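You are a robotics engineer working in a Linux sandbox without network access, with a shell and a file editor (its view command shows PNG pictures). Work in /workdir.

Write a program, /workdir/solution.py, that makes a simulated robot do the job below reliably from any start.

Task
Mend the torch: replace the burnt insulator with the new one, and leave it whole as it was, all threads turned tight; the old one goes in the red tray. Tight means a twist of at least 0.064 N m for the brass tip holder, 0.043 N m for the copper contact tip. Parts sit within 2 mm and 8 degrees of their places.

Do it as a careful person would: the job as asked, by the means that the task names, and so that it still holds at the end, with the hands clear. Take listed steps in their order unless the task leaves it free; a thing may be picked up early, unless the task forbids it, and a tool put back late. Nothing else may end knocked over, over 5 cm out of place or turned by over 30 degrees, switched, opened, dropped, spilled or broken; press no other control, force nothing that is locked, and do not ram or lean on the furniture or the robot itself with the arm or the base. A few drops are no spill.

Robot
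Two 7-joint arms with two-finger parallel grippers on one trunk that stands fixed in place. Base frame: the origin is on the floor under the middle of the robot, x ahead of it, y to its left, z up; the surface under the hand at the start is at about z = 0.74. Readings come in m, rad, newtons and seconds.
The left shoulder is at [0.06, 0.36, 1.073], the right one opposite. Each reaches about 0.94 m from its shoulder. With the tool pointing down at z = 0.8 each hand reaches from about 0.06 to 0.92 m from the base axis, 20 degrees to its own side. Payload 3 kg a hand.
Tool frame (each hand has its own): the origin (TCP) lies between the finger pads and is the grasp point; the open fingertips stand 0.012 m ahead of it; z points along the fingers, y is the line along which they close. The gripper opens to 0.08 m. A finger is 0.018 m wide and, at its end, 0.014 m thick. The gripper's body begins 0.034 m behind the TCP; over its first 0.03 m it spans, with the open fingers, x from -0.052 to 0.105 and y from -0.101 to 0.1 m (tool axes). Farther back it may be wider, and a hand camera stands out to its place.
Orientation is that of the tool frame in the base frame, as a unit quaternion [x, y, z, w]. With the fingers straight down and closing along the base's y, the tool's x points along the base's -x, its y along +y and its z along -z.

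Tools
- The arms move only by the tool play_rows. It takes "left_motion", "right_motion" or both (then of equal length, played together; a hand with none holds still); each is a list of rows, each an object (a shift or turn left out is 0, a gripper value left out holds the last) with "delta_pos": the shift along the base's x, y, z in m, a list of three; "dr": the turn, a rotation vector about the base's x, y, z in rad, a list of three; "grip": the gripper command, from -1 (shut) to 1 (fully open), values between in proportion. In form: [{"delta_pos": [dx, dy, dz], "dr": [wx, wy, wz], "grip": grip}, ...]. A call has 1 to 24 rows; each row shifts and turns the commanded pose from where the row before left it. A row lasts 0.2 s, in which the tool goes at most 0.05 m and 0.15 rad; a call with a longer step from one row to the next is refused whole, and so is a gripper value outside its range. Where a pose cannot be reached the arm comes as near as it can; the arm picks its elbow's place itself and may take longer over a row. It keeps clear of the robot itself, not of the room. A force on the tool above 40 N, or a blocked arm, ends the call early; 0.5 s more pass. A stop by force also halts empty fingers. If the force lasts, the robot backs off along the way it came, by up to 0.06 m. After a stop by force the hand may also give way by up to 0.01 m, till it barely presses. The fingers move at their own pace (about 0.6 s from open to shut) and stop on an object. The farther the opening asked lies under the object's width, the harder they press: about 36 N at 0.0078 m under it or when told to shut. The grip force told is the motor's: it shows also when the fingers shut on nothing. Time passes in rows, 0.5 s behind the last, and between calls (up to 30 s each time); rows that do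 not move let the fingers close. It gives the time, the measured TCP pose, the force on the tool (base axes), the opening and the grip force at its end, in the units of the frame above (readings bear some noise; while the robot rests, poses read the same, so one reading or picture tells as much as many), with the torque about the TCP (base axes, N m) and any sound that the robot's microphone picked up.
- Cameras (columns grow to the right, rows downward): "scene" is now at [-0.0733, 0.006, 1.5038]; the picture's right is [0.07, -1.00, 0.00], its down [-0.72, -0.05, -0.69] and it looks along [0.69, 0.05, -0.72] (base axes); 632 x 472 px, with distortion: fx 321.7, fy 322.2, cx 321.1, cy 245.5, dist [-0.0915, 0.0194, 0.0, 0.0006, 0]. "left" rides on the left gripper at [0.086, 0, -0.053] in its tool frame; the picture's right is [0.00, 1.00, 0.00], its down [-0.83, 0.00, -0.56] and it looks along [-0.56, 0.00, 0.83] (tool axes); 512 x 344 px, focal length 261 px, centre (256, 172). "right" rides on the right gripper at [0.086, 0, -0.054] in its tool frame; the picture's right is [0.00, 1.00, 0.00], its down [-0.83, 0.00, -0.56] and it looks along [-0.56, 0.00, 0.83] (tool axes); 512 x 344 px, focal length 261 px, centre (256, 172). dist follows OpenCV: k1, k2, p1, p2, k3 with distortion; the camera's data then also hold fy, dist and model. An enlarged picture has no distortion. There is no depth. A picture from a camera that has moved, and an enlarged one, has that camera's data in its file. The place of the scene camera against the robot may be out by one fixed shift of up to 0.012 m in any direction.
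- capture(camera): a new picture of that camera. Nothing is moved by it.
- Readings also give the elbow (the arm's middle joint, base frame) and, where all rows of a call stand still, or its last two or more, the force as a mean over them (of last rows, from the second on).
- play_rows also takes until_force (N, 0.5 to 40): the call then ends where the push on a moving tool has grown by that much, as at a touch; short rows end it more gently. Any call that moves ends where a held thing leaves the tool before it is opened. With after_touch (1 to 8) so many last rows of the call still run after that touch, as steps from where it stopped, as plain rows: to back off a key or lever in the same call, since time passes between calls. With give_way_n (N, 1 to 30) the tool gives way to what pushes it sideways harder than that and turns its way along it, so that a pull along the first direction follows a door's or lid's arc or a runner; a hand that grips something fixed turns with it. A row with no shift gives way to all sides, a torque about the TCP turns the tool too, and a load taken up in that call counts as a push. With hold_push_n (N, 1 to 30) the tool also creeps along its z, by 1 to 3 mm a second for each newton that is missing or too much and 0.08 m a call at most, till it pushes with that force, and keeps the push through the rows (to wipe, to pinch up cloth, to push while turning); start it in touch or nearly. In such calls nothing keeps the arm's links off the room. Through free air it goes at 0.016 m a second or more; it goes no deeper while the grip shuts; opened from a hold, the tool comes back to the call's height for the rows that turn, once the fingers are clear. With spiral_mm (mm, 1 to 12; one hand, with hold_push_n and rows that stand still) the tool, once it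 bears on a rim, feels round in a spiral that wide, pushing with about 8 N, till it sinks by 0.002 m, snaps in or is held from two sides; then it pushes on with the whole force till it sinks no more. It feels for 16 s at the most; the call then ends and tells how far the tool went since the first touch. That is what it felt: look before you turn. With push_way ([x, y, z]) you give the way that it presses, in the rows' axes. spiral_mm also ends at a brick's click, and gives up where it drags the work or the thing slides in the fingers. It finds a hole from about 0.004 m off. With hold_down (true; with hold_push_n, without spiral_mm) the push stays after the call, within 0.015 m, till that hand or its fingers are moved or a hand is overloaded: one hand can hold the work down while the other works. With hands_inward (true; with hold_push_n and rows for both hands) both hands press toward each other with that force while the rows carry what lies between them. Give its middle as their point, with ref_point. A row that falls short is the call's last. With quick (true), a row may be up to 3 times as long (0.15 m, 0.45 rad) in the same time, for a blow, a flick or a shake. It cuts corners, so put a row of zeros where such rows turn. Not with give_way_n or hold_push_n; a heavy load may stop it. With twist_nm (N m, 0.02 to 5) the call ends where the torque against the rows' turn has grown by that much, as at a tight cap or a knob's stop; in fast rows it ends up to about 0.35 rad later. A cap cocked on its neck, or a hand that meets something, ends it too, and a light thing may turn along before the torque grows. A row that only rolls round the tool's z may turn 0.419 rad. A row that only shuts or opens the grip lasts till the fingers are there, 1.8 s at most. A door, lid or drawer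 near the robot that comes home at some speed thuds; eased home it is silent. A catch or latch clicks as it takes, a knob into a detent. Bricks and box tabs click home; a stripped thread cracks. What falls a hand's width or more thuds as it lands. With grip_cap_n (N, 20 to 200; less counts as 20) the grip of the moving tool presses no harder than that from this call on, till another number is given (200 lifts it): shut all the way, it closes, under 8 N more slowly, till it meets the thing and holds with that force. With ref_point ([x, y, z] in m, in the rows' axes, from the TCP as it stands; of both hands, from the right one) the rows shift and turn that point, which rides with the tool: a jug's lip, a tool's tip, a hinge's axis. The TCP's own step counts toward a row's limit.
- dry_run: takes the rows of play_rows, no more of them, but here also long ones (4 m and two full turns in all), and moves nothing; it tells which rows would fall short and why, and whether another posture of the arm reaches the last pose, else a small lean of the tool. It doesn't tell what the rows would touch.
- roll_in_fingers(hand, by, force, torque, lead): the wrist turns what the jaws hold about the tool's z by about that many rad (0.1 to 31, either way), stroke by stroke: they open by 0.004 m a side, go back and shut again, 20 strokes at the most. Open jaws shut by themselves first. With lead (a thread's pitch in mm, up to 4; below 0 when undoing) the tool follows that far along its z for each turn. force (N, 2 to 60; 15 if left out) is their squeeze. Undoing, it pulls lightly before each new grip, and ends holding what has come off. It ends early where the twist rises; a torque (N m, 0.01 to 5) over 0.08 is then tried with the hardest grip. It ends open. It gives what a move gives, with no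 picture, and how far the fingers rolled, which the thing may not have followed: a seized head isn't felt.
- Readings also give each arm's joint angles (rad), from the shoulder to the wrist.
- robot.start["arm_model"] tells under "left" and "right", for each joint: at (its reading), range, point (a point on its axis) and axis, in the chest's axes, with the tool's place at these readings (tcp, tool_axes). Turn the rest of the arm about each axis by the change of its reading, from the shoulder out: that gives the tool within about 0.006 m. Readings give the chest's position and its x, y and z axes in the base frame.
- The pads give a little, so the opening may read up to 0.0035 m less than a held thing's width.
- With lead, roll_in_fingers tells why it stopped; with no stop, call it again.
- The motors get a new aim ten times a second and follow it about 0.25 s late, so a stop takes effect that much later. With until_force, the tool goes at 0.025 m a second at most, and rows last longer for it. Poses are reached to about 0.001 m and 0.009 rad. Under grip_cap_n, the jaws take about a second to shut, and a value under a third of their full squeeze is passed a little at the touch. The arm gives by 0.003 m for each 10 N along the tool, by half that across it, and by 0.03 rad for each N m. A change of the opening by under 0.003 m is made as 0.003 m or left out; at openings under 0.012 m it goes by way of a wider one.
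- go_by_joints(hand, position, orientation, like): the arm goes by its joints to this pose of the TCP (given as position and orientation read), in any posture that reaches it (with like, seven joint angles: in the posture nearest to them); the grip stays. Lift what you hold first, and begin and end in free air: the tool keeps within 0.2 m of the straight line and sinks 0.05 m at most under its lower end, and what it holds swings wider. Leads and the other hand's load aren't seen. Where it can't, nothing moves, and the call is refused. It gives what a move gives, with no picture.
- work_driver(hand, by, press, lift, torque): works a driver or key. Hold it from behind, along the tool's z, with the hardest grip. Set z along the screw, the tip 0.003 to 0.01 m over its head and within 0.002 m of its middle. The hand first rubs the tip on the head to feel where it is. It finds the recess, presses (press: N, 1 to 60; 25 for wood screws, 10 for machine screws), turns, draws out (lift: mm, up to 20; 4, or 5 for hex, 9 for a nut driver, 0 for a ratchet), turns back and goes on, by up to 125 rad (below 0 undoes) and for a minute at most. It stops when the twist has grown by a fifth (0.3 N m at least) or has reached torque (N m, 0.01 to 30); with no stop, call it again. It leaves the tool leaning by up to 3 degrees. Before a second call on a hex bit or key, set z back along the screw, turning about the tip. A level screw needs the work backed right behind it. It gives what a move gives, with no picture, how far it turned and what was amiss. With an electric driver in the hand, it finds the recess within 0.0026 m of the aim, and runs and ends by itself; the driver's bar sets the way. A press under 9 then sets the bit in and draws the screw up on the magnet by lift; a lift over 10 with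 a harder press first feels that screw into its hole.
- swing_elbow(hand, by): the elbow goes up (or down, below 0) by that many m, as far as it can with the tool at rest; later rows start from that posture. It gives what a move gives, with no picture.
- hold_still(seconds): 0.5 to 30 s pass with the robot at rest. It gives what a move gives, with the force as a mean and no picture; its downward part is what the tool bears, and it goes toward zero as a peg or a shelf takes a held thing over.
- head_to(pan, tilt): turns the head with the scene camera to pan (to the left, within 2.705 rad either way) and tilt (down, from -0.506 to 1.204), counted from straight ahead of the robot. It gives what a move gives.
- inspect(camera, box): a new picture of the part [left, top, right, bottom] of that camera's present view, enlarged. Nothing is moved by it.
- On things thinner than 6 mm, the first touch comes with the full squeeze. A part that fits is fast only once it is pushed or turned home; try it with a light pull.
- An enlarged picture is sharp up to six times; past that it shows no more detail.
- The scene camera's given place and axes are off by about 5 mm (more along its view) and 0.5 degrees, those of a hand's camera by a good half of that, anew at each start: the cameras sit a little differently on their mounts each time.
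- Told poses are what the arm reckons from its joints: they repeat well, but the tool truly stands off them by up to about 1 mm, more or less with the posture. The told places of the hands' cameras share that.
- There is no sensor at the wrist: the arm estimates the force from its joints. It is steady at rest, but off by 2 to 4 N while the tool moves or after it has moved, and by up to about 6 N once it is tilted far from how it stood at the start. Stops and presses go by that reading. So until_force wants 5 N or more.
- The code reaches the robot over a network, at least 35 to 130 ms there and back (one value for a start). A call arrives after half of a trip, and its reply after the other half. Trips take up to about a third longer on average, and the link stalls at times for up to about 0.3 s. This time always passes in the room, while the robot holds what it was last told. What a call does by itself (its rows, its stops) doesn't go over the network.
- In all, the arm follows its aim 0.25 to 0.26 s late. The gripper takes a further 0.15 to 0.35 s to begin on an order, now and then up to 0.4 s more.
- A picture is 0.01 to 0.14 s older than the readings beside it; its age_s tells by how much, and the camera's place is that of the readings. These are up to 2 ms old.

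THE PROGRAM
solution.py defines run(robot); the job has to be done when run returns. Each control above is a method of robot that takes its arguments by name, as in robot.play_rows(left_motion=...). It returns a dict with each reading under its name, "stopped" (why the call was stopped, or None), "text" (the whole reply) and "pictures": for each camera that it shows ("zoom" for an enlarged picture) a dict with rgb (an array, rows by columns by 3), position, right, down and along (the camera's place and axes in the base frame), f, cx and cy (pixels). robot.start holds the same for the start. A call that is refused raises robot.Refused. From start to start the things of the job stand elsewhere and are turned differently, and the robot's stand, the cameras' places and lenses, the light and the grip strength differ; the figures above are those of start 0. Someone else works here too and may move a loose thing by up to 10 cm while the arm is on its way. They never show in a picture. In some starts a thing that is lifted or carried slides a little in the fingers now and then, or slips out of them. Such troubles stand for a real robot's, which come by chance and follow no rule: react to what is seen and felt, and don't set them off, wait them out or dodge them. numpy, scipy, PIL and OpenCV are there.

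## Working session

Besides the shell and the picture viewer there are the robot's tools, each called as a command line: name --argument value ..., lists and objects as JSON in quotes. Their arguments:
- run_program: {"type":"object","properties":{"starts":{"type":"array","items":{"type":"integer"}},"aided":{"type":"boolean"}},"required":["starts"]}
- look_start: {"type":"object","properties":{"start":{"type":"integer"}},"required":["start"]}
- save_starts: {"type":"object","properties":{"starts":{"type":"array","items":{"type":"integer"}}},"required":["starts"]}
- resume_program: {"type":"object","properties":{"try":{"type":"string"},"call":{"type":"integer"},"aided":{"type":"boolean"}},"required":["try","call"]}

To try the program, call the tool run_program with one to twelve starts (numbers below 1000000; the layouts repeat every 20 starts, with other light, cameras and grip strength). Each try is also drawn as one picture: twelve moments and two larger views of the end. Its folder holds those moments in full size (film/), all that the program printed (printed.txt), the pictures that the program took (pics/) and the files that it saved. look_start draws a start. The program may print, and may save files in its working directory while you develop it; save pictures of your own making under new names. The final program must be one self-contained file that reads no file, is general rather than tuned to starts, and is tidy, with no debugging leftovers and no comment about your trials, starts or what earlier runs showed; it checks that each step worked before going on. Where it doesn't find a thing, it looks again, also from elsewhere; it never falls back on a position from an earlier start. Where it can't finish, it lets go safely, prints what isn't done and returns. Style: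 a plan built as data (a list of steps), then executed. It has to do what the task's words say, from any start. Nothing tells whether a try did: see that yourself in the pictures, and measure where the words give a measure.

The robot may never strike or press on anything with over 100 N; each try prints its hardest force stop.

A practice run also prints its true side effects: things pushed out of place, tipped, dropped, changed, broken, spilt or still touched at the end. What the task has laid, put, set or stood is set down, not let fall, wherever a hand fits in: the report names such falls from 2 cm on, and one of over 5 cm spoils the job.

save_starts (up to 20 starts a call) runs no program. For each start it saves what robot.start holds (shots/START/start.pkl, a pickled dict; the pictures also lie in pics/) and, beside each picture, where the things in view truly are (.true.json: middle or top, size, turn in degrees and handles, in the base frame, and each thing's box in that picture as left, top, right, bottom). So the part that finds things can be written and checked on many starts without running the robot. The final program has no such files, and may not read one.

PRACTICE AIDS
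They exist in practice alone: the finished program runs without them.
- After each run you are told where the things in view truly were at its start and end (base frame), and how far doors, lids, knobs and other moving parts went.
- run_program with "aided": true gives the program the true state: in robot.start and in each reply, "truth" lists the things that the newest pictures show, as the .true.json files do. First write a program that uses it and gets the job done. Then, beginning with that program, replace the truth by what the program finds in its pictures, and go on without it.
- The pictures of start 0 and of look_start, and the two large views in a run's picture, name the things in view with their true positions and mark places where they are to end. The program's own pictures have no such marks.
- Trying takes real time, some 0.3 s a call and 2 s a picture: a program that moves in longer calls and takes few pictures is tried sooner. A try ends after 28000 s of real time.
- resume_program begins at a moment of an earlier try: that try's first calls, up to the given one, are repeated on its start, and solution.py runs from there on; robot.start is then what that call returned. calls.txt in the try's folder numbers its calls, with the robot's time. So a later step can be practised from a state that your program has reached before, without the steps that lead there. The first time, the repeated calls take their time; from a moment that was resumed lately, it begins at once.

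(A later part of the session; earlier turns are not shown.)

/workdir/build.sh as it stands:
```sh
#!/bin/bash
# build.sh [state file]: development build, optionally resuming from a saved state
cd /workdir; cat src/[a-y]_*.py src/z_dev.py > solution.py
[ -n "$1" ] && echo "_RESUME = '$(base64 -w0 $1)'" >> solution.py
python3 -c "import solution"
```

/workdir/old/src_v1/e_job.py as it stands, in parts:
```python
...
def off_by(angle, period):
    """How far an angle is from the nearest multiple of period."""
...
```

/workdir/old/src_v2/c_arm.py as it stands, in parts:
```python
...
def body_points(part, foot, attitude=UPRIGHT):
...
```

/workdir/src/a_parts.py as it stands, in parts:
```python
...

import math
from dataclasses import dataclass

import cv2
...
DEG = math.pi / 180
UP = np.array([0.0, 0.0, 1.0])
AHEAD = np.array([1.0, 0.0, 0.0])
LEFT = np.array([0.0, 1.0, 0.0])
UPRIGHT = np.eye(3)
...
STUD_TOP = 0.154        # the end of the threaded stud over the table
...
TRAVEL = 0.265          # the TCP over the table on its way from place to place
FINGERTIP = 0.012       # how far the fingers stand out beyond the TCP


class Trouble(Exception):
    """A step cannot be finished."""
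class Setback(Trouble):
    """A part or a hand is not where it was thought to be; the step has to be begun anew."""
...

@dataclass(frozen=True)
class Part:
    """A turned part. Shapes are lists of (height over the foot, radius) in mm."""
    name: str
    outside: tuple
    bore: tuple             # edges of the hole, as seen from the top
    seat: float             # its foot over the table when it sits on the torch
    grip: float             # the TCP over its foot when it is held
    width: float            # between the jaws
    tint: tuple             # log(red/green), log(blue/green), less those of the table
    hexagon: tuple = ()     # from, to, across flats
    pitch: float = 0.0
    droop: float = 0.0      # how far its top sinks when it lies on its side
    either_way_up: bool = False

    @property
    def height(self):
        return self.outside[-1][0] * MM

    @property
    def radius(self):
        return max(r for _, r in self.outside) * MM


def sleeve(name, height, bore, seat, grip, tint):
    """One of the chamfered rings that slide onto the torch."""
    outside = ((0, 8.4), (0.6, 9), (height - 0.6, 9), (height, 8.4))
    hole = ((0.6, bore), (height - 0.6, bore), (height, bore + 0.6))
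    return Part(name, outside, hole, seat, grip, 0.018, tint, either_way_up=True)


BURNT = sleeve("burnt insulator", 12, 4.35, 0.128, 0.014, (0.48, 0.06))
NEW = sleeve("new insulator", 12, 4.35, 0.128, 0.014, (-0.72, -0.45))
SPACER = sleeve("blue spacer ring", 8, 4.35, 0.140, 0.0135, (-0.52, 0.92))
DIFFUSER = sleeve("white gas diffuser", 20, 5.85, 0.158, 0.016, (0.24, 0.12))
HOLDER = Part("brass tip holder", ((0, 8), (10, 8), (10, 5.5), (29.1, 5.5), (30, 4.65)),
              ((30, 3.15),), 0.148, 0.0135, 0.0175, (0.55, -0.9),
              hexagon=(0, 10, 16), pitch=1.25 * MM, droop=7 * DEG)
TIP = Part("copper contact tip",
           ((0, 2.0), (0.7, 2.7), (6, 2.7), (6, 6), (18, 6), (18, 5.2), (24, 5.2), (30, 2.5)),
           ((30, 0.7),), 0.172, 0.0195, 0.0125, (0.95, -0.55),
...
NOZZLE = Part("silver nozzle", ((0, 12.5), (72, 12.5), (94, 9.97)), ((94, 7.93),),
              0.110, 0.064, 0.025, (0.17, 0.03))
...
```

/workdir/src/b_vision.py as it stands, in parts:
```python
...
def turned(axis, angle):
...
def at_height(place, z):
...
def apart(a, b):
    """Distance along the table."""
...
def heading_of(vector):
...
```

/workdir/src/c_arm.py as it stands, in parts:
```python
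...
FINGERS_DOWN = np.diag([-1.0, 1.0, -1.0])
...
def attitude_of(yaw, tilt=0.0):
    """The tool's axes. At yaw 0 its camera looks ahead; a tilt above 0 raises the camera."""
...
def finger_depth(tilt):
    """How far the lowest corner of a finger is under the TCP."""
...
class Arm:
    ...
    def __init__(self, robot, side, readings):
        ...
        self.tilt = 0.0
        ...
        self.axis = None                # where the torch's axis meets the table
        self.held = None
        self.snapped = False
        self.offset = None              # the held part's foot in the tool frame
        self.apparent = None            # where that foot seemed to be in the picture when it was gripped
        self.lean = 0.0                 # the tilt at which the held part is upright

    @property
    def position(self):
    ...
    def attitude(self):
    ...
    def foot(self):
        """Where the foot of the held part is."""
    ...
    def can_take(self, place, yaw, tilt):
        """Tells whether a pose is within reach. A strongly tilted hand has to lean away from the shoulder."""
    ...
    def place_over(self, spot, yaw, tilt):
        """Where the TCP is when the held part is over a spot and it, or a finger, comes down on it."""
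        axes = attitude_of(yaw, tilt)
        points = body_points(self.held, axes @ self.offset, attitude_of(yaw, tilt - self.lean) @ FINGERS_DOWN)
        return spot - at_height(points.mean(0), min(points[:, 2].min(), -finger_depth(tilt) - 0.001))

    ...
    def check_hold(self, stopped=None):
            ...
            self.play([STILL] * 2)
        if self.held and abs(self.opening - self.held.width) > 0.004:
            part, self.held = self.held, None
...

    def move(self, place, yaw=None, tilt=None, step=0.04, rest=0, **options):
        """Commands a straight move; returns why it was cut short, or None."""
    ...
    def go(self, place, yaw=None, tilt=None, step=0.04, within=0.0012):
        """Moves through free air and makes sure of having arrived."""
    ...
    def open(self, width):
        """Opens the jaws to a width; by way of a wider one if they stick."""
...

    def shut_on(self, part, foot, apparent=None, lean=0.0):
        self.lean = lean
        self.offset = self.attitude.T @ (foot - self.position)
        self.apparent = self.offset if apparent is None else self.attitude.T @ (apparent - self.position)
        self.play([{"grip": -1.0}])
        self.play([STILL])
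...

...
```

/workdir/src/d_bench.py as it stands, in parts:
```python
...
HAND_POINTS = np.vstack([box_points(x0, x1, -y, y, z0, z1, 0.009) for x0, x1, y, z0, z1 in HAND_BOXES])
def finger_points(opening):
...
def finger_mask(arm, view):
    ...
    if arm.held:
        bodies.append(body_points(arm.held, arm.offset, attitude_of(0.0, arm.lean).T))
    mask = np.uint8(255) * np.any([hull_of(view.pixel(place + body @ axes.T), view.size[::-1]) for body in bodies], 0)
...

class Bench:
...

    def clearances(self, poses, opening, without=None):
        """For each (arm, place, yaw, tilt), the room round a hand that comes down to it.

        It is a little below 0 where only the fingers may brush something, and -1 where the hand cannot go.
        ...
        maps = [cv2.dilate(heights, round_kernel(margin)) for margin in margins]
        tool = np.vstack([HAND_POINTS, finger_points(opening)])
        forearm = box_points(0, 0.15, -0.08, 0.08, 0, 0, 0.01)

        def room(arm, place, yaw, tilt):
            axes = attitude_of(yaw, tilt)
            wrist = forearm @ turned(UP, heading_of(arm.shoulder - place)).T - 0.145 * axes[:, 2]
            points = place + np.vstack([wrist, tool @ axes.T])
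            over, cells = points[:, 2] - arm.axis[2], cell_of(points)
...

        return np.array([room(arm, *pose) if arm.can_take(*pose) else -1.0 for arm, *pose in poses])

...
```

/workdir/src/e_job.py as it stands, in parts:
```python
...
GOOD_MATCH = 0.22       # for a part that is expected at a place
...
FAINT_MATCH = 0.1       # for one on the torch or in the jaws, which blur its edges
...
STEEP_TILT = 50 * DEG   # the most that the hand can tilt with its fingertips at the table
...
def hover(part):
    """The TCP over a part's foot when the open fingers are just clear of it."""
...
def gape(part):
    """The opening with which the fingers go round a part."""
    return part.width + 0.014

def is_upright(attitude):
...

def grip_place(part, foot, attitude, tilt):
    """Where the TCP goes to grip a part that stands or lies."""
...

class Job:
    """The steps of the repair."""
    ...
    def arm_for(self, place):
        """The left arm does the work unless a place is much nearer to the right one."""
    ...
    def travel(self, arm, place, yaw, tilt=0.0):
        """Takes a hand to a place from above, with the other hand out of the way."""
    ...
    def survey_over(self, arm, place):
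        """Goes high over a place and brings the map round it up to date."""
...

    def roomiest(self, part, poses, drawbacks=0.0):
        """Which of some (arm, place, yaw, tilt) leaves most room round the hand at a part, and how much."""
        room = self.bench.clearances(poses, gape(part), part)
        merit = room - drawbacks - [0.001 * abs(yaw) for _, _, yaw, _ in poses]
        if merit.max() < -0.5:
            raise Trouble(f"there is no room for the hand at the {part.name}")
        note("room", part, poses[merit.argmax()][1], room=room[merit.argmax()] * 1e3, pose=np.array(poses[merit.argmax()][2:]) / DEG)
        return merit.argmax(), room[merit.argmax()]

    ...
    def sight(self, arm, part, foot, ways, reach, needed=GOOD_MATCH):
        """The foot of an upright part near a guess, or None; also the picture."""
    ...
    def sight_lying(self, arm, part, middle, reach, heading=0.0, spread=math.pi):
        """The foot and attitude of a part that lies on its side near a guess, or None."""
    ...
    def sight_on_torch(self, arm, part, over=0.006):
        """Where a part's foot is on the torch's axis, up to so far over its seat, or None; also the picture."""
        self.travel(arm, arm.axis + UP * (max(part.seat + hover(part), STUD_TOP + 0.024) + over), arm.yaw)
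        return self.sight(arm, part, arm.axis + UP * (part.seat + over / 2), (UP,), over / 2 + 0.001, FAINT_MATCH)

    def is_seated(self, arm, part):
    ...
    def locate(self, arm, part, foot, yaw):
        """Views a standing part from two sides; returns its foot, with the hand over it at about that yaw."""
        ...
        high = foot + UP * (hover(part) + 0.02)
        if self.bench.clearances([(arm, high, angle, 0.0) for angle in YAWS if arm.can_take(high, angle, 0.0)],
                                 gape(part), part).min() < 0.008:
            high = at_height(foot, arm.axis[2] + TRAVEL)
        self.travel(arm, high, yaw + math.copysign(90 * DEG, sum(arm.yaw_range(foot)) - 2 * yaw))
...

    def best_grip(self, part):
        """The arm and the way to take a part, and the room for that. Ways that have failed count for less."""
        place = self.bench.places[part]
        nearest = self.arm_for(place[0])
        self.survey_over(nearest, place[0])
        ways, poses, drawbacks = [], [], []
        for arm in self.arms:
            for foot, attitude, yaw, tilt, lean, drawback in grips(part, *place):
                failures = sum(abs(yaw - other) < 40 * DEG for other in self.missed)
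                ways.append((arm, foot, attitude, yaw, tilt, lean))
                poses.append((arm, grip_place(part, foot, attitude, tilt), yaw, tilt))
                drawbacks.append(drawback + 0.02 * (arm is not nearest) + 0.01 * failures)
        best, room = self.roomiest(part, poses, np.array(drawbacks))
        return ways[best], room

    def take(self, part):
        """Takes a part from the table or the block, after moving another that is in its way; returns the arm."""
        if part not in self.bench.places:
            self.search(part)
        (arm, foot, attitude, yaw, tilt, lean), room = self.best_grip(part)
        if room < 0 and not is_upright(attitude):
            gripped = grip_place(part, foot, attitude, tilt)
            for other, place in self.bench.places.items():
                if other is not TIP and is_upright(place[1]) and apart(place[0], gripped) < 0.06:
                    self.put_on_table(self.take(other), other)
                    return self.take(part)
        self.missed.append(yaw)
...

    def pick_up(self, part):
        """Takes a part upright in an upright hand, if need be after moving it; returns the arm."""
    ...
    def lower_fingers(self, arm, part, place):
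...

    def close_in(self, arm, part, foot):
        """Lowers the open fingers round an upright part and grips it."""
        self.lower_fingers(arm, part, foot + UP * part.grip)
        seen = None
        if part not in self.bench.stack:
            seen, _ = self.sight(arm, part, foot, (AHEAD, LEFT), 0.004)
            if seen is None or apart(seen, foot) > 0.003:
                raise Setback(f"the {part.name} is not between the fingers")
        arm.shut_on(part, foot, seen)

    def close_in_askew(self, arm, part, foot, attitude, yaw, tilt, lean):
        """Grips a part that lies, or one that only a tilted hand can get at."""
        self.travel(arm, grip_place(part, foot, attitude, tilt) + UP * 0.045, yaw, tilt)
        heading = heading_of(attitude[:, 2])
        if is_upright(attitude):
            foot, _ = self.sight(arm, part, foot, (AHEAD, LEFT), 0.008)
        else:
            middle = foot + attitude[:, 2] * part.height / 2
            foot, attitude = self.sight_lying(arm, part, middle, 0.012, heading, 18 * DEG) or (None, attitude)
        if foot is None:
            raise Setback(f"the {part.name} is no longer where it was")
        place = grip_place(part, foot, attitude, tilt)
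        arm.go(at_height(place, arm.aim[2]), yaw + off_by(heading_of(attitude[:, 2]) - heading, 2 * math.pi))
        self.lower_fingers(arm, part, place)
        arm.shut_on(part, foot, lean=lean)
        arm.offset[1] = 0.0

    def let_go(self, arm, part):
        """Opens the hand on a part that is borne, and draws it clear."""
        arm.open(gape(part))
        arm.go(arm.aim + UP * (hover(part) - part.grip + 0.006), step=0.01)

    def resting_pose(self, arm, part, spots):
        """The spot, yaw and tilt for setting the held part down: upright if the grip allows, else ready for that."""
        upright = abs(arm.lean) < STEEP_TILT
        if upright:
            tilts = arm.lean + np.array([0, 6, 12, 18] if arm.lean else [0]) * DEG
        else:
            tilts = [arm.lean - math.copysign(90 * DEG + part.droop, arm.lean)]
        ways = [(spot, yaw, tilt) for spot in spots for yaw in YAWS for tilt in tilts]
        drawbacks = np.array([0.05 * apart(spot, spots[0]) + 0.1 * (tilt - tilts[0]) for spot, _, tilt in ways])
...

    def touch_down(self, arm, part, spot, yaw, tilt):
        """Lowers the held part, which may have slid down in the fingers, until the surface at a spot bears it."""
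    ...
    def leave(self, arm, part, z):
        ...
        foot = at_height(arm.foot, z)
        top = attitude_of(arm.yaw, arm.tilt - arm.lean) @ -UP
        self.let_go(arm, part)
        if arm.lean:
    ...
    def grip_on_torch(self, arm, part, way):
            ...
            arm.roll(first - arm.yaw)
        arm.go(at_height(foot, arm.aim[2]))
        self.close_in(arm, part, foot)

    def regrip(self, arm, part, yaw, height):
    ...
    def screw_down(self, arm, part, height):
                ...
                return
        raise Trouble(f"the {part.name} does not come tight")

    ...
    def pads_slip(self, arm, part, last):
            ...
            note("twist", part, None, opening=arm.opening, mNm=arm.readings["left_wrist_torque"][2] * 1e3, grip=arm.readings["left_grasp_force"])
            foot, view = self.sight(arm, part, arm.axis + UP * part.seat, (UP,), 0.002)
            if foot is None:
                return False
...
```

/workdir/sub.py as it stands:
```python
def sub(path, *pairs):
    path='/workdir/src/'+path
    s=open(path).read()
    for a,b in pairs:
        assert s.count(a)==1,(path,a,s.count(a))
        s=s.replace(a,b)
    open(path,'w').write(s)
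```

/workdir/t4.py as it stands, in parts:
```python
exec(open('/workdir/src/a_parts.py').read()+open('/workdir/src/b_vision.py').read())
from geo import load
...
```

```bash
cd /workdir; python3 - <<'EOF'
from sub import sub
sub('e_job.py',
('''        """Where a part's foot is on the torch's axis, up to so far over its seat, or None; also the picture."""
        self.travel(arm, arm.axis + UP * (max(part.seat + hover(part), STUD_TOP + 0.024) + over), arm.yaw)
        return self.sight(arm, part, arm.axis + UP * (part.seat + over / 2), (UP,), over / 2 + 0.001, FAINT_MATCH)
''', '''        """Where a part's foot appears on the torch, up to so far over its seat, or None; also the picture."""
        if not arm.held:
            self.travel(arm, arm.axis + UP * (max(part.seat + hover(part), STUD_TOP + 0.024) + over), arm.yaw)
        ways, reach = (UP, arm.attitude[:, 1]), (over / 2 + 0.001, 0.0016)
        needed = GOOD_MATCH if part.pitch else FAINT_MATCH
        return self.sight(arm, part, arm.axis + UP * (part.seat + over / 2), ways, reach, needed)
'''),
('''            foot, view = self.sight(arm, part, arm.axis + UP * part.seat, (UP,), 0.002)
''', '''            foot, view = self.sight_on_torch(arm, part, 0.002)
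'''),
('''        arm.go(at_height(foot, arm.aim[2]))
        self.close_in(arm, part, foot)
''', '''        arm.go(at_height(arm.axis, arm.aim[2]))
        self.close_in(arm, part, at_height(arm.axis, foot[2]))
'''),
('''        raise Trouble(f"the {part.name} does not come tight")''', '''        raise Setback(f"the {part.name} does not come tight")'''),
)
EOF
./build.sh; grep -n "raise Trouble" src/*.py | cut -c1-150
```

```text
src/b_vision.py:82:            raise Trouble("the table is not in view")
src/c_arm.py:172:                raise Trouble(f"the {self.side} arm was stopped: {stopped}")
src/c_arm.py:187:            raise Trouble(f"the {self.side} hand is caught on something")
src/c_arm.py:229:            raise Trouble(f"the {self.side} wrist was stopped: {stopped}")
src/c_arm.py:240:        raise Trouble(f"the {self.side} hand does not open")
src/c_arm.py:298:            raise Trouble(f"the {self.side} camera does not get a steady view of the nozzle")
src/d_bench.py:230:            raise Trouble(f"there is no room to set the {part.name} down")
src/e_job.py:106:            raise Trouble(f"there is no room for the hand at the {part.name}")
src/e_job.py:134:        raise Trouble("the torch is not to be seen")
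src/e_job.py:296:        raise Trouble(f"the {part.name} cannot be stood up")
src/e_job.py:512:        raise Trouble(f"the {part.name} does not come undone")
src/e_job.py:616:            raise Trouble("the wooden block or the red tray is not to be seen")
src/e_job.py:630:                raise Trouble(f"the {part.name} does not come off")
src/e_job.py:718:        raise Trouble("too many setbacks")
```

run_program --starts '[1009,1012,1013,1014,1015,1016,1017,1018,1019,1029,1049,1024]' --aided true

```text
start 1009: the program ran to its end; ended at 1045 s after 741 calls; force stops 1, the hardest at 40 N; side effects: none; picture: runs/050_start1009/film.png
truly, at the start (base frame, m): new insulator middle [0.675, -0.034, 0.746], turned 74.0 degrees; copper contact tip middle [0.55, 0.12, 0.927], turned -90.0 degrees; silver nozzle middle [0.55, 0.12, 0.897], turned -90.0 degrees; mig scrap top [0.45, 0.043, 0.744], turned 154.0 degrees; grooved yellow roller middle [0.593, 0.43, 0.746], turned -90.0 degrees
truly, at the end (base frame, m): copper contact tip middle [0.55, 0.12, 0.927], turned 119.0 degrees; silver nozzle middle [0.55, 0.12, 0.897], turned -91.0 degrees; burnt insulator middle [0.456, 0.042, 0.75], turned -90.0 degrees; mig scrap top [0.45, 0.043, 0.744], turned 154.0 degrees; plain black roller middle [0.525, 0.5, 0.746], turned -90.0 degrees; grooved yellow roller middle [0.525, 0.43, 0.746], turned -90.0 degrees; grooved blue roller middle [0.525, 0.57, 0.746], turned -90.0 degrees
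The torch is mended.
calls 741 time 1044.7 real 666

start 1012: the program ran to its end; ended at 1027 s after 703 calls; force stops 0; side effects: none; picture: runs/050_start1012/film.png
truly, at the start (base frame, m): new insulator middle [0.43, 0.218, 0.746], turned -123.0 degrees; copper contact tip middle [0.6, 0.07, 0.927], turned -90.0 degrees; silver nozzle middle [0.6, 0.07, 0.897], turned -90.0 degrees; mig scrap top [0.619, -0.098, 0.744], turned -123.0 degrees
truly, at the end (base frame, m): silver nozzle middle [0.6, 0.07, 0.897], turned -90.0 degrees; burnt insulator middle [0.625, -0.096, 0.75], turned -60.0 degrees; mig scrap top [0.619, -0.098, 0.744], turned -123.0 degrees
Trying again: the new insulator is no longer where it stood.
The torch is mended.
calls 703 time 1027.0 real 640

start 1013: the program ran to its end; ended at 720 s after 498 calls; force stops 0; side effects: mig holder on the floor; picture: runs/050_start1013/film.png
truly, at the start (base frame, m): new insulator middle [0.495, 0.042, 0.746], turned 81.0 degrees; copper contact tip middle [0.55, -0.08, 0.927], turned -90.0 degrees; silver nozzle middle [0.55, -0.08, 0.897], turned -90.0 degrees; mig scrap top [0.413, -0.093, 0.744], turned -153.0 degrees; torch leaflet middle [0.864, -0.161, 0.873], turned -98.0 degrees
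truly, at the end (base frame, m): new insulator middle [0.55, -0.08, 0.874], turned 80.0 degrees; blue spacer ring middle [0.55, -0.08, 0.884], turned -165.0 degrees; white gas diffuser middle [0.437, 0.026, 0.75], turned 150.0 degrees; copper contact tip middle [0.573, 0.095, 0.761], turned -120.0 degrees; silver nozzle middle [0.4, 0.31, 0.787], turned -90.0 degrees; burnt insulator middle [0.417, -0.095, 0.75], turned -58.0 degrees; mig scrap top [0.413, -0.093, 0.744], turned -153.0 degrees; grooved blue roller middle [0.525, 0.37, 0.746], turned -90.0 degrees; drive gear middle [0.525, 0.61, 0.75], turned -90.0 degrees
Trying again: the brass tip holder has left the left hand.
Trying again: the brass tip holder is not to be found.
Trying again: the brass tip holder is not to be found.
Trying again: the brass tip holder is not to be found.
Trying again: the brass tip holder is not to be found.
Trying again: the brass tip holder is not to be found.
Trying again: the brass tip holder is not to be found.
Trying again: the brass tip holder is not to be found.
Stopped: too many setbacks. Not done: screw the tip holder tight; fit the diffuser; screw the contact tip tight; push the nozzle on; check the tray; take the hands away
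calls 498 time 720.5 real 449

start 1014: the program ran to its end; ended at 989 s after 684 calls; force stops 1, the hardest at 40 N; side effects: none; picture: runs/050_start1014/film.png
truly, at the start (base frame, m): new insulator middle [0.608, 0.154, 0.746], turned 102.0 degrees; copper contact tip middle [0.65, 0.07, 0.927], turned -90.0 degrees; silver nozzle middle [0.65, 0.07, 0.897], turned -90.0 degrees; mig scrap top [0.583, -0.066, 0.744], turned -166.0 degrees; grooved yellow roller middle [0.625, 0.38, 0.746], turned -90.0 degrees; plain black roller middle [0.625, 0.45, 0.746], turned -90.0 degrees; grooved yellow roller middle [0.693, 0.38, 0.746], turned -90.0 degrees; grooved blue roller middle [0.693, 0.45, 0.746], turned -90.0 degrees; red tray middle [0.583, -0.066, 0.752], turned -166.0 degrees
truly, at the end (base frame, m): copper contact tip middle [0.65, 0.07, 0.927], turned 119.0 degrees; silver nozzle middle [0.65, 0.07, 0.897], turned -91.0 degrees; burnt insulator middle [0.589, -0.066, 0.75], turned -104.0 degrees; mig scrap top [0.583, -0.066, 0.744], turned -166.0 degrees
The torch is mended.
calls 684 time 989.1 real 635

start 1015: the program ran to its end; ended at 1022 s after 707 calls; force stops 0; side effects: none; picture: runs/050_start1015/film.png
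truly, at the start (base frame, m): new insulator middle [0.414, 0.125, 0.746], turned 38.0 degrees; copper contact tip middle [0.55, 0.02, 0.927], turned -90.0 degrees; silver nozzle middle [0.55, 0.02, 0.897], turned -90.0 degrees; mig scrap top [0.629, -0.187, 0.744], turned -97.0 degrees; red tray middle [0.629, -0.187, 0.752], turned -97.0 degrees
truly, at the end (base frame, m): silver nozzle middle [0.55, 0.02, 0.897], turned -89.0 degrees; burnt insulator middle [0.633, -0.185, 0.75], turned -30.0 degrees; mig scrap top [0.629, -0.187, 0.744], turned -97.0 degrees; grooved blue roller middle [0.525, 0.47, 0.746], turned -90.0 degrees; plain black roller middle [0.525, 0.4, 0.746], turned -90.0 degrees; long plain rib middle [0.602, -0.49, 0.77], turned -90.0 degrees
The torch is mended.
calls 707 time 1022.4 real 643

start 1016: the program ran to its end; ended at 1010 s after 708 calls; force stops 0; side effects: none; picture: runs/050_start1016/film.png
truly, at the start (base frame, m): new insulator middle [0.698, 0.152, 0.746], turned -170.0 degrees; copper contact tip middle [0.6, 0.07, 0.927], turned -90.0 degrees; silver nozzle middle [0.6, 0.07, 0.897], turned -90.0 degrees; mig scrap top [0.673, -0.099, 0.744], turned 33.0 degrees; red tray middle [0.673, -0.099, 0.752], turned 33.0 degrees
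truly, at the end (base frame, m): silver nozzle middle [0.6, 0.07, 0.897], turned -90.0 degrees; burnt insulator middle [0.677, -0.099, 0.75], turned -90.0 degrees; mig scrap top [0.673, -0.099, 0.744], turned 33.0 degrees
The torch is mended.
calls 708 time 1009.9 real 644

start 1017: the program ran to its end; ended at 575 s after 389 calls; force stops 0; side effects: none; picture: runs/050_start1017/film.png
truly, at the start (base frame, m): new insulator middle [0.534, 0.051, 0.746], turned -142.0 degrees; copper contact tip middle [0.55, -0.03, 0.927], turned -90.0 degrees; silver nozzle middle [0.55, -0.03, 0.897], turned -90.0 degrees; mig scrap top [0.44, -0.107, 0.744], turned -1.0 degrees
truly, at the end (base frame, m): new insulator middle [0.519, 0.039, 0.749], turned 124.0 degrees; blue spacer ring middle [0.463, 0.096, 0.744], turned -76.0 degrees; white gas diffuser middle [0.43, 0.051, 0.75], turned -90.0 degrees; brass tip holder middle [0.397, 0.008, 0.755], turned 3.0 degrees; copper contact tip middle [0.572, 0.145, 0.761], turned 120.0 degrees; silver nozzle middle [0.4, 0.36, 0.787], turned -90.0 degrees; burnt insulator middle [0.444, -0.107, 0.75], turned -91.0 degrees; mig scrap top [0.44, -0.106, 0.744], turned -1.0 degrees; grooved blue roller middle [0.525, 0.42, 0.746], turned -90.0 degrees; plain black roller middle [0.525, 0.35, 0.746], turned -90.0 degrees
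Trying again: the new insulator has left the left hand.
Stopped: there is no room for the hand at the new insulator. Not done: fit the new insulator; fit the spacer; screw the tip holder tight; fit the diffuser; screw the contact tip tight; push the nozzle on; check the tray; take the hands away
calls 389 time 575.2 real 359

start 1018: the program ran to its end; ended at 960 s after 687 calls; force stops 0; side effects: none; picture: runs/050_start1018/film.png
truly, at the start (base frame, m): new insulator middle [0.668, 0.012, 0.746], turned 119.0 degrees; copper contact tip middle [0.55, 0.12, 0.927], turned -90.0 degrees; silver nozzle middle [0.55, 0.12, 0.897], turned -90.0 degrees; mig scrap top [0.425, -0.002, 0.744], turned -48.0 degrees
truly, at the end (base frame, m): copper contact tip middle [0.55, 0.12, 0.927], turned 119.0 degrees; silver nozzle middle [0.55, 0.12, 0.897], turned -90.0 degrees; burnt insulator middle [0.43, -0.003, 0.75], turned -104.0 degrees; mig scrap top [0.425, -0.002, 0.744], turned -48.0 degrees; plain black roller middle [0.525, 0.5, 0.746], turned -90.0 degrees; grooved yellow roller middle [0.525, 0.43, 0.746], turned -90.0 degrees; grooved blue roller middle [0.525, 0.57, 0.746], turned -90.0 degrees
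The torch is mended.
calls 687 time 959.7 real 624

start 1019: the program ran to its end; ended at 1000 s after 709 calls; force stops 0; side effects: none; picture: runs/050_start1019/film.png
truly, at the start (base frame, m): new insulator middle [0.562, -0.035, 0.746], turned -151.0 degrees; copper contact tip middle [0.65, -0.03, 0.927], turned -90.0 degrees; silver nozzle middle [0.65, -0.03, 0.897], turned -90.0 degrees; mig scrap top [0.634, -0.159, 0.744], turned -75.0 degrees; grooved yellow roller middle [0.625, 0.28, 0.746], turned -90.0 degrees; grooved yellow roller middle [0.693, 0.28, 0.746], turned -90.0 degrees; plain black roller middle [0.625, 0.35, 0.746], turned -90.0 degrees; grooved blue roller middle [0.693, 0.35, 0.746], turned -90.0 degrees; red axle cap middle [0.761, 0.35, 0.746], turned -90.0 degrees
truly, at the end (base frame, m): silver nozzle middle [0.65, -0.03, 0.897], turned -90.0 degrees; burnt insulator middle [0.638, -0.157, 0.75], turned -135.0 degrees; mig scrap top [0.634, -0.159, 0.744], turned -75.0 degrees
Trying again: the blue spacer ring is no longer where it stood.
The torch is mended.
calls 709 time 999.7 real 633

start 1029: the program ran to its end; ended at 919 s after 656 calls; force stops 0; side effects: none; picture: runs/050_start1029/film.png
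truly, at the start (base frame, m): new insulator middle [0.675, -0.034, 0.746], turned 74.0 degrees; copper contact tip middle [0.55, 0.12, 0.927], turned -90.0 degrees; silver nozzle middle [0.55, 0.12, 0.897], turned -90.0 degrees; mig scrap top [0.45, 0.043, 0.744], turned 154.0 degrees; long holed plate middle [0.654, -0.39, 0.77], turned -90.0 degrees; long plain rib middle [0.602, -0.39, 0.77], turned -90.0 degrees; long holed plate middle [0.706, -0.39, 0.77], turned -90.0 degrees
truly, at the end (base frame, m): silver nozzle middle [0.55, 0.12, 0.897], turned -90.0 degrees; burnt insulator middle [0.455, 0.045, 0.75], turned -89.0 degrees; mig scrap top [0.45, 0.043, 0.744], turned 154.0 degrees; plain black roller middle [0.525, 0.5, 0.746], turned -90.0 degrees; grooved yellow roller middle [0.525, 0.43, 0.746], turned -90.0 degrees; grooved blue roller middle [0.525, 0.57, 0.746], turned -90.0 degrees
The torch is mended.
calls 656 time 918.5 real 601

start 1049: the program ran to its end; ended at 980 s after 719 calls; force stops 0; side effects: none; picture: runs/050_start1049/film.png
truly, at the start (base frame, m): new insulator middle [0.675, -0.034, 0.746], turned 74.0 degrees; copper contact tip middle [0.55, 0.12, 0.927], turned -90.0 degrees; silver nozzle middle [0.55, 0.12, 0.897], turned -90.0 degrees; mig scrap top [0.45, 0.043, 0.744], turned 154.0 degrees; long holed plate middle [0.654, -0.39, 0.77], turned -90.0 degrees; long holed plate middle [0.706, -0.39, 0.77], turned -90.0 degrees; long plain rib middle [0.602, -0.39, 0.77], turned -90.0 degrees
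truly, at the end (base frame, m): silver nozzle middle [0.55, 0.12, 0.897], turned -90.0 degrees; burnt insulator middle [0.455, 0.045, 0.75], turned -90.0 degrees; mig scrap top [0.45, 0.043, 0.744], turned 154.0 degrees; plain black roller middle [0.525, 0.5, 0.746], turned -90.0 degrees; grooved yellow roller middle [0.525, 0.43, 0.746], turned -90.0 degrees; grooved blue roller middle [0.525, 0.57, 0.746], turned -90.0 degrees
The torch is mended.
calls 719 time 980.0 real 632

start 1024: the program ran to its end; ended at 980 s after 704 calls; force stops 0; side effects: none; picture: runs/050_start1024/film.png
truly, at the start (base frame, m): new insulator middle [0.534, 0.049, 0.746], turned 3.0 degrees; copper contact tip middle [0.55, 0.12, 0.927], turned -90.0 degrees; silver nozzle middle [0.55, 0.12, 0.897], turned -90.0 degrees; mig scrap top [0.57, -0.048, 0.744], turned -63.0 degrees; grooved yellow roller middle [0.593, 0.43, 0.746], turned -90.0 degrees; grooved yellow roller middle [0.525, 0.43, 0.746], turned -90.0 degrees; grooved blue roller middle [0.593, 0.5, 0.746], turned -90.0 degrees; plain black roller middle [0.525, 0.5, 0.746], turned -90.0 degrees; red axle cap middle [0.661, 0.5, 0.746], turned -90.0 degrees; plain black roller middle [0.593, 0.57, 0.746], turned -90.0 degrees
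truly, at the end (base frame, m): silver nozzle middle [0.55, 0.12, 0.897], turned -90.0 degrees; burnt insulator middle [0.575, -0.048, 0.75], turned -120.0 degrees; mig scrap top [0.57, -0.048, 0.744], turned -63.0 degrees; plain black roller middle [0.525, 0.5, 0.746], turned -90.0 degrees; grooved yellow roller middle [0.525, 0.43, 0.746], turned -90.0 degrees; grooved blue roller middle [0.525, 0.57, 0.746], turned -90.0 degrees
The torch is mended.
calls 704 time 979.7 real 622
```

```bash
cd /workdir; sed -n '/screw the tip holder tight/,$p' runs/050_start1013/log.txt | cut -c1-190 | head -16; echo; sed -n '/fit the new insulator/,$p' runs/050_start1017/log.txt | cut -c1-190; echo; for s in 1009 1014; do grep -E "push noz|down noz|snap" runs/050_start$s/log.txt | cut -c1-150; tail -4 runs/050_start$s/stops.txt | cut -c1-140; done; ls runs/050_start1017/pics | tail -8 | tr '\n' ' '
```

```text
== [394] t=561.1 screw the tip holder tight
[401] room holder @[384.7 13.6 754.4] room=14.0 pose=[-45. 0.]
[405] sight holder @[384.8 13.7 740.9] err=[ 0.8 -0.3 0.9] tilt=0 yaw=-165.0 match=0.55 tint=0.04 moved=[0.12 0.09 0. ]
[408] sight holder @[384.3 13.9 740.9] err=[ 0.3 -0.1 0.9] tilt=0 yaw=-165.0 match=0.56 tint=0.09 moved=[-0.47 0.15 0. ]
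[413] sight holder @[384.7 13.7 740.9] err=[ 0.7 -0.3 0.9] tilt=0 yaw=-165.0 match=0.58 tint=0.18 moved=[0.07 0.2 0. ]
   [417] heard: thud
   [417] STOP stopped in row 9 (left hand): the held thing left the tool; the commanded pose is now the measured one
   [418] heard: thud, thud, thud
[418] SLIP why=the brass tip holder has left the left hand
[426] SLIP why=the brass tip holder is not to be found
[432] identify holder @[658.5 363.4 740.9] match=[0.21 0.13] up=1.0 tint=1.31 out=True
[440] SLIP why=the brass tip holder is not to be found
[448] SLIP why=the brass tip holder is not to be found
[456] identify holder @[658.7 363.8 740.9] match=[0.22 0.13] up=1.0 tint=1.25 out=True
[464] SLIP why=the brass tip holder is not to be found
[472] SLIP why=the brass tip holder is not to be found

== [347] t=510.2 fit the new insulator
[351] room insula @[534.6 51.2 753.8] room=14.0 pose=[-75. 0.]
[354] sight insula @[534.2 51. 739.8] err=[ 0.2 -0. -0.2] tilt=0 yaw=-142.0 match=0.66 tint=0.28 moved=[-0.44 -0.19 0. ]
[357] sight insula @[534.5 51.1 739.8] err=[ 0.5 0.1 -0.2] tilt=0 yaw=-142.0 match=0.62 tint=0.17 moved=[0.32 0.17 0. ]
[360] sight insula @[534.4 51.4 739.8] err=[ 0.4 0.4 -0.2] tilt=0 yaw=-142.0 match=0.59 tint=0.17 moved=[-0.06 0.31 0. ]
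   [365] heard: thud
   [365] STOP stopped in row 3 (left hand): the held thing left the tool; the commanded pose is now the measured one
[366] SLIP why=the new insulator has left the left hand
[371] sight insula @[550.4 -29.1 881.1] err=[ 31.4 -68.1 138.1] tilt=90 yaw=124.0 match=0.11 tint=1.14 moved=[0. 0.6 0.34]
[385] identify insula @[513.8 36.3 748.8] err=[-0.3 0.7 -0.2] tilt=90 yaw=124.0 match=[0.18 0.56] up=0.0 tint=0.17 out=True

[726] down nozzle @[549.6 119.8 855.2] short=4.6 force=[-0.6 -3.3 0.8]
   [727] heard: snap
[728] push nozzle @[549.6 119.4 849.6] short=-0.9 force=[ 0.1 -4.6 1.2]
605 5.0 stopped in row 3 (left hand): the force on the tool changed by as much as was asked; the commanded pose now lies on the row's line, 
723 7.0 stopped in row 9 (left hand): the force on the tool changed by as much as was asked; the commanded pose now lies on the row's line, 
725 7.0 stopped in row 3 (left hand): the force on the tool changed by as much as was asked; the commanded pose now lies on the row's line, 
727 21.2 stopped in row 18 (left hand): the force on the tool changed by as much as was asked; the commanded pose now lies on the row's line
[668] down nozzle @[649.7 69.3 855.6] short=6.1 force=[-0.9 -0.6 -0.7]
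   [669] heard: snap
[670] push nozzle @[650.6 69.2 849.4] short=-0.1 force=[-0.7 -0.2 1.1]
663 7.0 stopped in row 5 (left hand): the force on the tool changed by as much as was asked; the commanded pose now lies on the row's line, 
665 7.0 stopped in row 4 (left hand): the force on the tool changed by as much as was asked; the commanded pose now lies on the row's line, 
667 7.0 stopped in row 4 (left hand): the force on the tool changed by as much as was asked; the commanded pose now lies on the row's line, 
669 22.7 stopped in row 22 (left hand): the force on the tool changed by as much as was asked; the commanded pose now lies on the row's line
416_zoom.json 416_zoom.png 428_left.json 428_left.png 430_zoom.json 430_zoom.png 432_left.json 432_left.png 
```

View /workdir/runs/050_start1013/film.png

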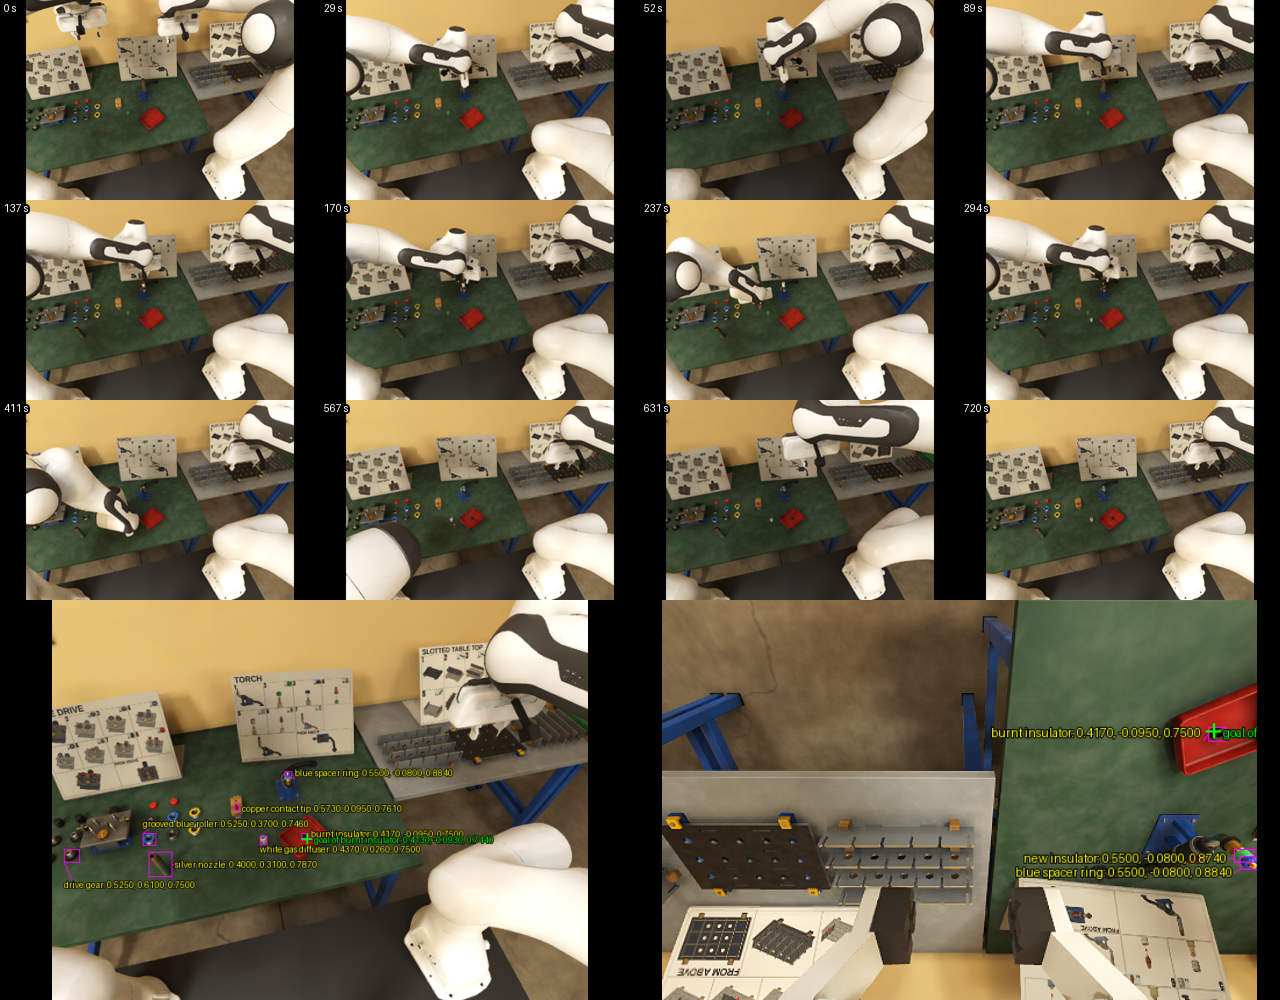

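```bash
cd /workdir; mkdir -p old/src_v5; cp src/*.py old/src_v5/; cat > /tmp/p.py <<'EOF'
from sub import sub
sub('a_parts.py',
('''FINGERTIP = 0.012       # how far the fingers stand out beyond the TCP
''','''FINGERTIP = 0.012       # how far the fingers stand out beyond the TCP
SPARE = 0.014           # how much wider than a part the jaws open
'''))
sub('c_arm.py',
('''        self.held = None
        self.snapped = False
        self.offset = None              # the held part's foot in the tool frame
''','''        self.snapped = False
        self.held = None
        self.width = 0.0                # of the held part between the jaws
        self.offset = None              # its foot in the tool frame
        self.held_axes = None           # its attitude in the tool frame
'''),
('''        axes = attitude_of(yaw, tilt)
        points = body_points(self.held, axes @ self.offset, attitude_of(yaw, tilt - self.lean) @ FINGERS_DOWN)
''','''        points = body_points(self.held, self.offset, self.held_axes) @ attitude_of(yaw, tilt).T
'''),
("abs(self.opening - self.held.width) > 0.004", "abs(self.opening - self.width) > 0.004"),
('''    def shut_on(self, part, foot, apparent=None, lean=0.0):
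        self.lean = lean
        self.offset = self.attitude.T @ (foot - self.position)
        self.apparent = self.offset if apparent is None else self.attitude.T @ (apparent - self.position)
''','''    def shut_on(self, part, foot, attitude=UPRIGHT, lean=0.0, width=None):
        """Grips a part and notes how it sits in the jaws."""
        self.lean, self.width = lean, width or part.width
        self.offset, self.held_axes = self.attitude.T @ (foot - self.position), self.attitude.T @ attitude
'''),
)
sub('d_bench.py',
("body_points(arm.held, arm.offset, attitude_of(0.0, arm.lean).T)", "body_points(arm.held, arm.offset, arm.held_axes)"),
('''    def clearances(self, poses, opening, without=None):
        """For each (arm, place, yaw, tilt), the room round a hand that comes down to it.
''','''    def clearances(self, poses, without=None):
        """For each (arm, place, yaw, tilt, opening), the room round a hand that comes down like that.
'''),
('''        tool = np.vstack([HAND_POINTS, finger_points(opening)])
''','''        tools = {opening: np.vstack([HAND_POINTS, finger_points(opening)]) for opening in {pose[4] for pose in poses}}
'''),
('''        def room(arm, place, yaw, tilt):
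            axes''','''        def room(arm, place, yaw, tilt, opening):
            if not arm.can_take(place, yaw, tilt):
                return -1.0
            axes'''),
("np.vstack([wrist, tool @ axes.T])", "np.vstack([wrist, tools[opening] @ axes.T])"),
("np.array([room(arm, *pose) if arm.can_take(*pose) else -1.0 for arm, *pose in poses])", "np.array([room(*pose) for pose in poses])"),
)
s=open('src/e_job.py').read()
a=s.index('def grip_place('); b=s.index('class Job:')
s=s[:a]+'''@dataclass(frozen=True)
class Grip:
    """A way to take a part that stands or lies."""
    part: Part
    foot: np.ndarray
    attitude: np.ndarray
    yaw: float
    tilt: float
    lean: float             # the tilt that then brings the part upright
    drawback: float
    slant: float = 0.0      # how far the jaws are off square with a lying part

    @property
    def end_to_end(self):
        return abs(self.slant) > 60 * DEG

    @property
    def width(self):
        return self.part.height if self.end_to_end else self.part.width

    @property
    def opening(self):
        return self.width + SPARE * (3 if self.slant and not self.end_to_end else 1)

    @property
    def place(self):
        """Where the TCP goes."""
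        part, top, lowest = self.part, self.attitude[:, 2], finger_depth(self.tilt) + 0.0015
        if is_upright(self.attitude):
            return self.foot + UP * max(part.grip, lowest)
        floor = self.foot[2] + top[2] * part.height / 2 - part.radius
        return at_height(self.foot + top * (part.height / 2 if self.slant else part.grip - 0.002), floor + lowest)


def grips(part, foot, attitude):
    """The ways to take a part.

    One that has fallen over is best taken with the hand tilted steeply over its top, since tilting
    the hand the other way then stands it up. Any other grip only serves to lay it down ready for that.
    """
    if is_upright(attitude):
        return [Grip(part, foot, attitude, yaw, tilt, tilt, abs(tilt) * 0.1)
                for yaw in YAWS for tilt in (0.0, -15 * DEG, -25 * DEG)]
    ends = [(foot, attitude)]
    if part.either_way_up:
        ends.append((foot + attitude[:, 2] * part.height, turned(UP, math.pi) @ attitude))
    prone = 90 * DEG + part.droop
    ways = [Grip(part, *end, heading_of(end[1][:, 2]), STEEP_TILT, STEEP_TILT - prone, 0.0) for end in ends]
    slants = np.array([0, -1, 1]) * (40 if part is NOZZLE else 90) * DEG
    for half_turns, slant, tilt in itertools.product(range(-2, 3), slants, (0.0, -25 * DEG, 25 * DEG)):
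        yaw = heading_of(attitude[:, 2]) + half_turns * math.pi + slant
        lean = tilt + (prone if half_turns % 2 else -prone)
        ways.append(Grip(part, foot, attitude, yaw, tilt, lean, (0.04 if slant else 0.03) + abs(tilt) * 0.02, slant))
    return ways


'''+s[b:]
a=s.index('    def best_grip('); b=s.index('    def pick_up(')
s=s[:a]+'''    def best_grip(self, part):
        """The arm and the way to take a part that leave most room. Ways that have failed count for less."""
        place = self.bench.places[part]
        nearest = self.arm_for(place[0])
        self.survey_over(nearest, place[0])
        ways = list(itertools.product(self.arms, grips(part, *place)))
        poses = [(arm, grip.place, grip.yaw, grip.tilt, grip.opening) for arm, grip in ways]
        drawbacks = [grip.drawback + 0.02 * (arm is not nearest)
                     + 0.01 * sum(abs(grip.yaw - yaw) < 35 * DEG for yaw in self.missed) for arm, grip in ways]
        return ways[self.roomiest(part, poses, drawbacks)]

    def take(self, part):
        """Takes a part from the table or the block; returns the arm."""
        arm, grip = self.best_grip(part)
        self.missed.append(grip.yaw)
        arm.open(grip.opening)
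        if grip.lean:
            self.close_in_askew(arm, grip)
        else:
            self.close_in(arm, part, self.locate(arm, part, grip.foot, grip.yaw))
        del self.bench.places[part]
        self.missed.clear()
        arm.move(arm.aim + UP * 0.012, step=0.004)
        return arm

'''+s[b:]
a=s.index('    def close_in(self'); b=s.index('    def touch_down(')
s=s[:a]+'''    def close_in(self, arm, part, foot):
        """Lowers the open fingers round an upright part and grips it."""
        self.lower_fingers(arm, part, foot + UP * part.grip)
        if part not in self.bench.stack:
            seen, _ = self.sight(arm, part, foot, (AHEAD, LEFT), 0.004)
            if seen is None or apart(seen, foot) > 0.003:
                raise Setback(f"the {part.name} is not between the fingers")
            arm.apparent = arm.attitude.T @ (seen - arm.position)
        arm.shut_on(part, foot)

    def close_in_askew(self, arm, grip):
        """Grips a part that lies, or one that only a tilted hand can get at."""
        part, attitude = grip.part, grip.attitude
        heading = heading_of(attitude[:, 2])
        self.travel(arm, grip.place + UP * 0.045, grip.yaw, grip.tilt)
        if is_upright(attitude):
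            foot, _ = self.sight(arm, part, grip.foot, (AHEAD, LEFT), 0.008)
        else:
            middle = grip.foot + attitude[:, 2] * part.height / 2
            foot, attitude = self.sight_lying(arm, part, middle, 0.012, heading, 18 * DEG) or (None, attitude)
        if foot is None:
            raise Setback(f"the {part.name} is no longer where it was")
        place = replace(grip, foot=foot, attitude=attitude).place
        arm.go(at_height(place, arm.aim[2]), grip.yaw + off_by(heading_of(attitude[:, 2]) - heading, 2 * math.pi))
        self.lower_fingers(arm, part, place)
        swing = turned(UP, 0.0 if grip.end_to_end else grip.slant)      # the jaws turn the part square with them
        arm.shut_on(part, place + swing @ (foot - place), swing @ attitude, grip.lean, grip.width)
        arm.offset[1] = -arm.held_axes[1, 2] * part.height / 2

    def let_go(self, arm, part):
        """Opens the hand on a part that is borne, and draws it clear."""
        arm.open(arm.width + SPARE if arm.held else gape(part))
        arm.go(arm.aim + UP * (hover(part) - part.grip + 0.006), step=0.01)

    def resting_pose(self, arm, part, spots):
        """The spot, yaw and tilt for setting the held part down: upright if the grip allows, else ready for that."""
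        upright = abs(arm.lean) < STEEP_TILT
        if upright:
            tilts = arm.lean + np.array([0, 6, 12, 18] if arm.lean else [0]) * DEG
        else:
            tilts = [arm.lean - math.copysign(90 * DEG + part.droop, arm.lean)]
        ways = list(itertools.product(spots, YAWS, tilts))
        drawbacks = np.array([0.05 * apart(spot, spots[0]) + 0.1 * (tilt - tilts[0]) for spot, _, tilt in ways])
        if not upright:
            headings = [(spot, heading_of(attitude_of(yaw, tilt) @ arm.held_axes[:, 2])) for spot, yaw, tilt in ways]
            next_grips = [(arm, spot + UP * 0.016, heading + aside * DEG, STEEP_TILT, gape(part))
                          for spot, heading in headings for aside in (-8, 8)]
            drawbacks -= 2 * self.bench.clearances(next_grips, part).reshape(-1, 2).min(1)
        poses = [(arm, arm.place_over(*way), *way[1:], arm.width + SPARE) for way in ways]
        return ways[self.roomiest(part, poses, drawbacks)]

'''+s[b:]
open('src/e_job.py','w').write(s)
sub('e_job.py',
("return part.width + 0.014", "return part.width + SPARE"),
('''    def roomiest(self, part, poses, drawbacks=0.0):
        """Which of some (arm, place, yaw, tilt) leaves most room round the hand at a part, and how much."""
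        room = self.bench.clearances(poses, gape(part), part)
        merit = room - drawbacks - [0.001 * abs(yaw) for _, _, yaw, _ in poses]
''','''    def roomiest(self, part, poses, drawbacks):
        """Which of some (arm, place, yaw, tilt, opening) leaves most room round the hand at a part."""
        room = self.bench.clearances(poses, part)
        merit = room - drawbacks - [0.001 * abs(pose[2]) for pose in poses]
'''),
("poses[merit.argmax()][2:]) / DEG)", "poses[merit.argmax()][2:4]) / DEG, opening=poses[merit.argmax()][4], arm=poses[merit.argmax()][0].side)"),
("return merit.argmax(), room[merit.argmax()]", "return merit.argmax()"),
('''        if self.bench.clearances([(arm, high, angle, 0.0) for angle in YAWS if arm.can_take(high, angle, 0.0)],
                                 gape(part), part).min() < 0.008:
''','''        all_round = [(arm, high, angle, 0.0, gape(part)) for angle in YAWS if arm.can_take(high, angle, 0.0)]
        if self.bench.clearances(all_round, part).min() < 0.008:
'''),
("        top = attitude_of(arm.yaw, arm.tilt - arm.lean) @ -UP\n", "        top = arm.attitude @ arm.held_axes[:, 2]\n"),
)
sub('a_parts.py', ("import math\nfrom dataclasses import dataclass\n", "import itertools\nimport math\nfrom dataclasses import dataclass, replace\n"))
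EOF
python3 /tmp/p.py && python3 final.py; sed -n 1,40p t_search.py
```

```text
1674 lines
import sys, zlib, pickle, json, types, numpy as np, cv2
from PIL import Image
import solution as S
from solution import *
from t_lying import load
def state(path):
    st = S._unplain(pickle.loads(zlib.decompress(open(path,'rb').read())))
    job = Job.__new__(Job)
    arms=[]
    for a in ('left','right'):
        arm = Arm.__new__(Arm); vars(arm).update(st[a]); arm.readings={a+'_opening':0.032}; arms.append(arm)
    job.left, job.right = job.arms = arms
    vars(job).update(st['job'])
    job.bench = Bench(st['bench']['axis'], st['bench']['heading']); vars(job.bench).update(st['bench'])
    return job
def top_of(job, arm, pic):
    view = View(load(pic), arm.mount)
    top = TopView(view, arm.axis[2] + 0.004, arm.tint, finger_mask(arm, view))
    job.bench.update(top)
    return top
def show(masks, out):
    im=np.dstack([m*255 for m in masks]).astype(np.uint8)[::-1,::-1]
    Image.fromarray(cv2.resize(im,None,fx=2,fy=2,interpolation=cv2.INTER_NEAREST)).save(out)
if __name__=='__main__':
    job=state('runs/032_start19/state_0613.pkl')
    known=job.bench.clutter & ~job.bench.tray
    top=top_of(job, job.left,'runs/032_start19/pics/687_left.png')
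    print(job.suspects(SPACER, top, known, np.array([0.5,0.09,1])))
    part=SPACER
    tinted = top.tinted(part.tint, 0.15 + 0.3 * np.linalg.norm(part.tint)) & ~top.bare()
    show([top.clutter()&~job.bench.tray, known, tinted],'pics/m.png')
    c=cell_of([0.63,-0.177]); print(top.tints[c[0]-6:c[0]+8,c[1]-7:c[1]+5,0].round(1)); print(top.tints[c[0]-6:c[0]+8,c[1]-7:c[1]+5,1].round(1))
```

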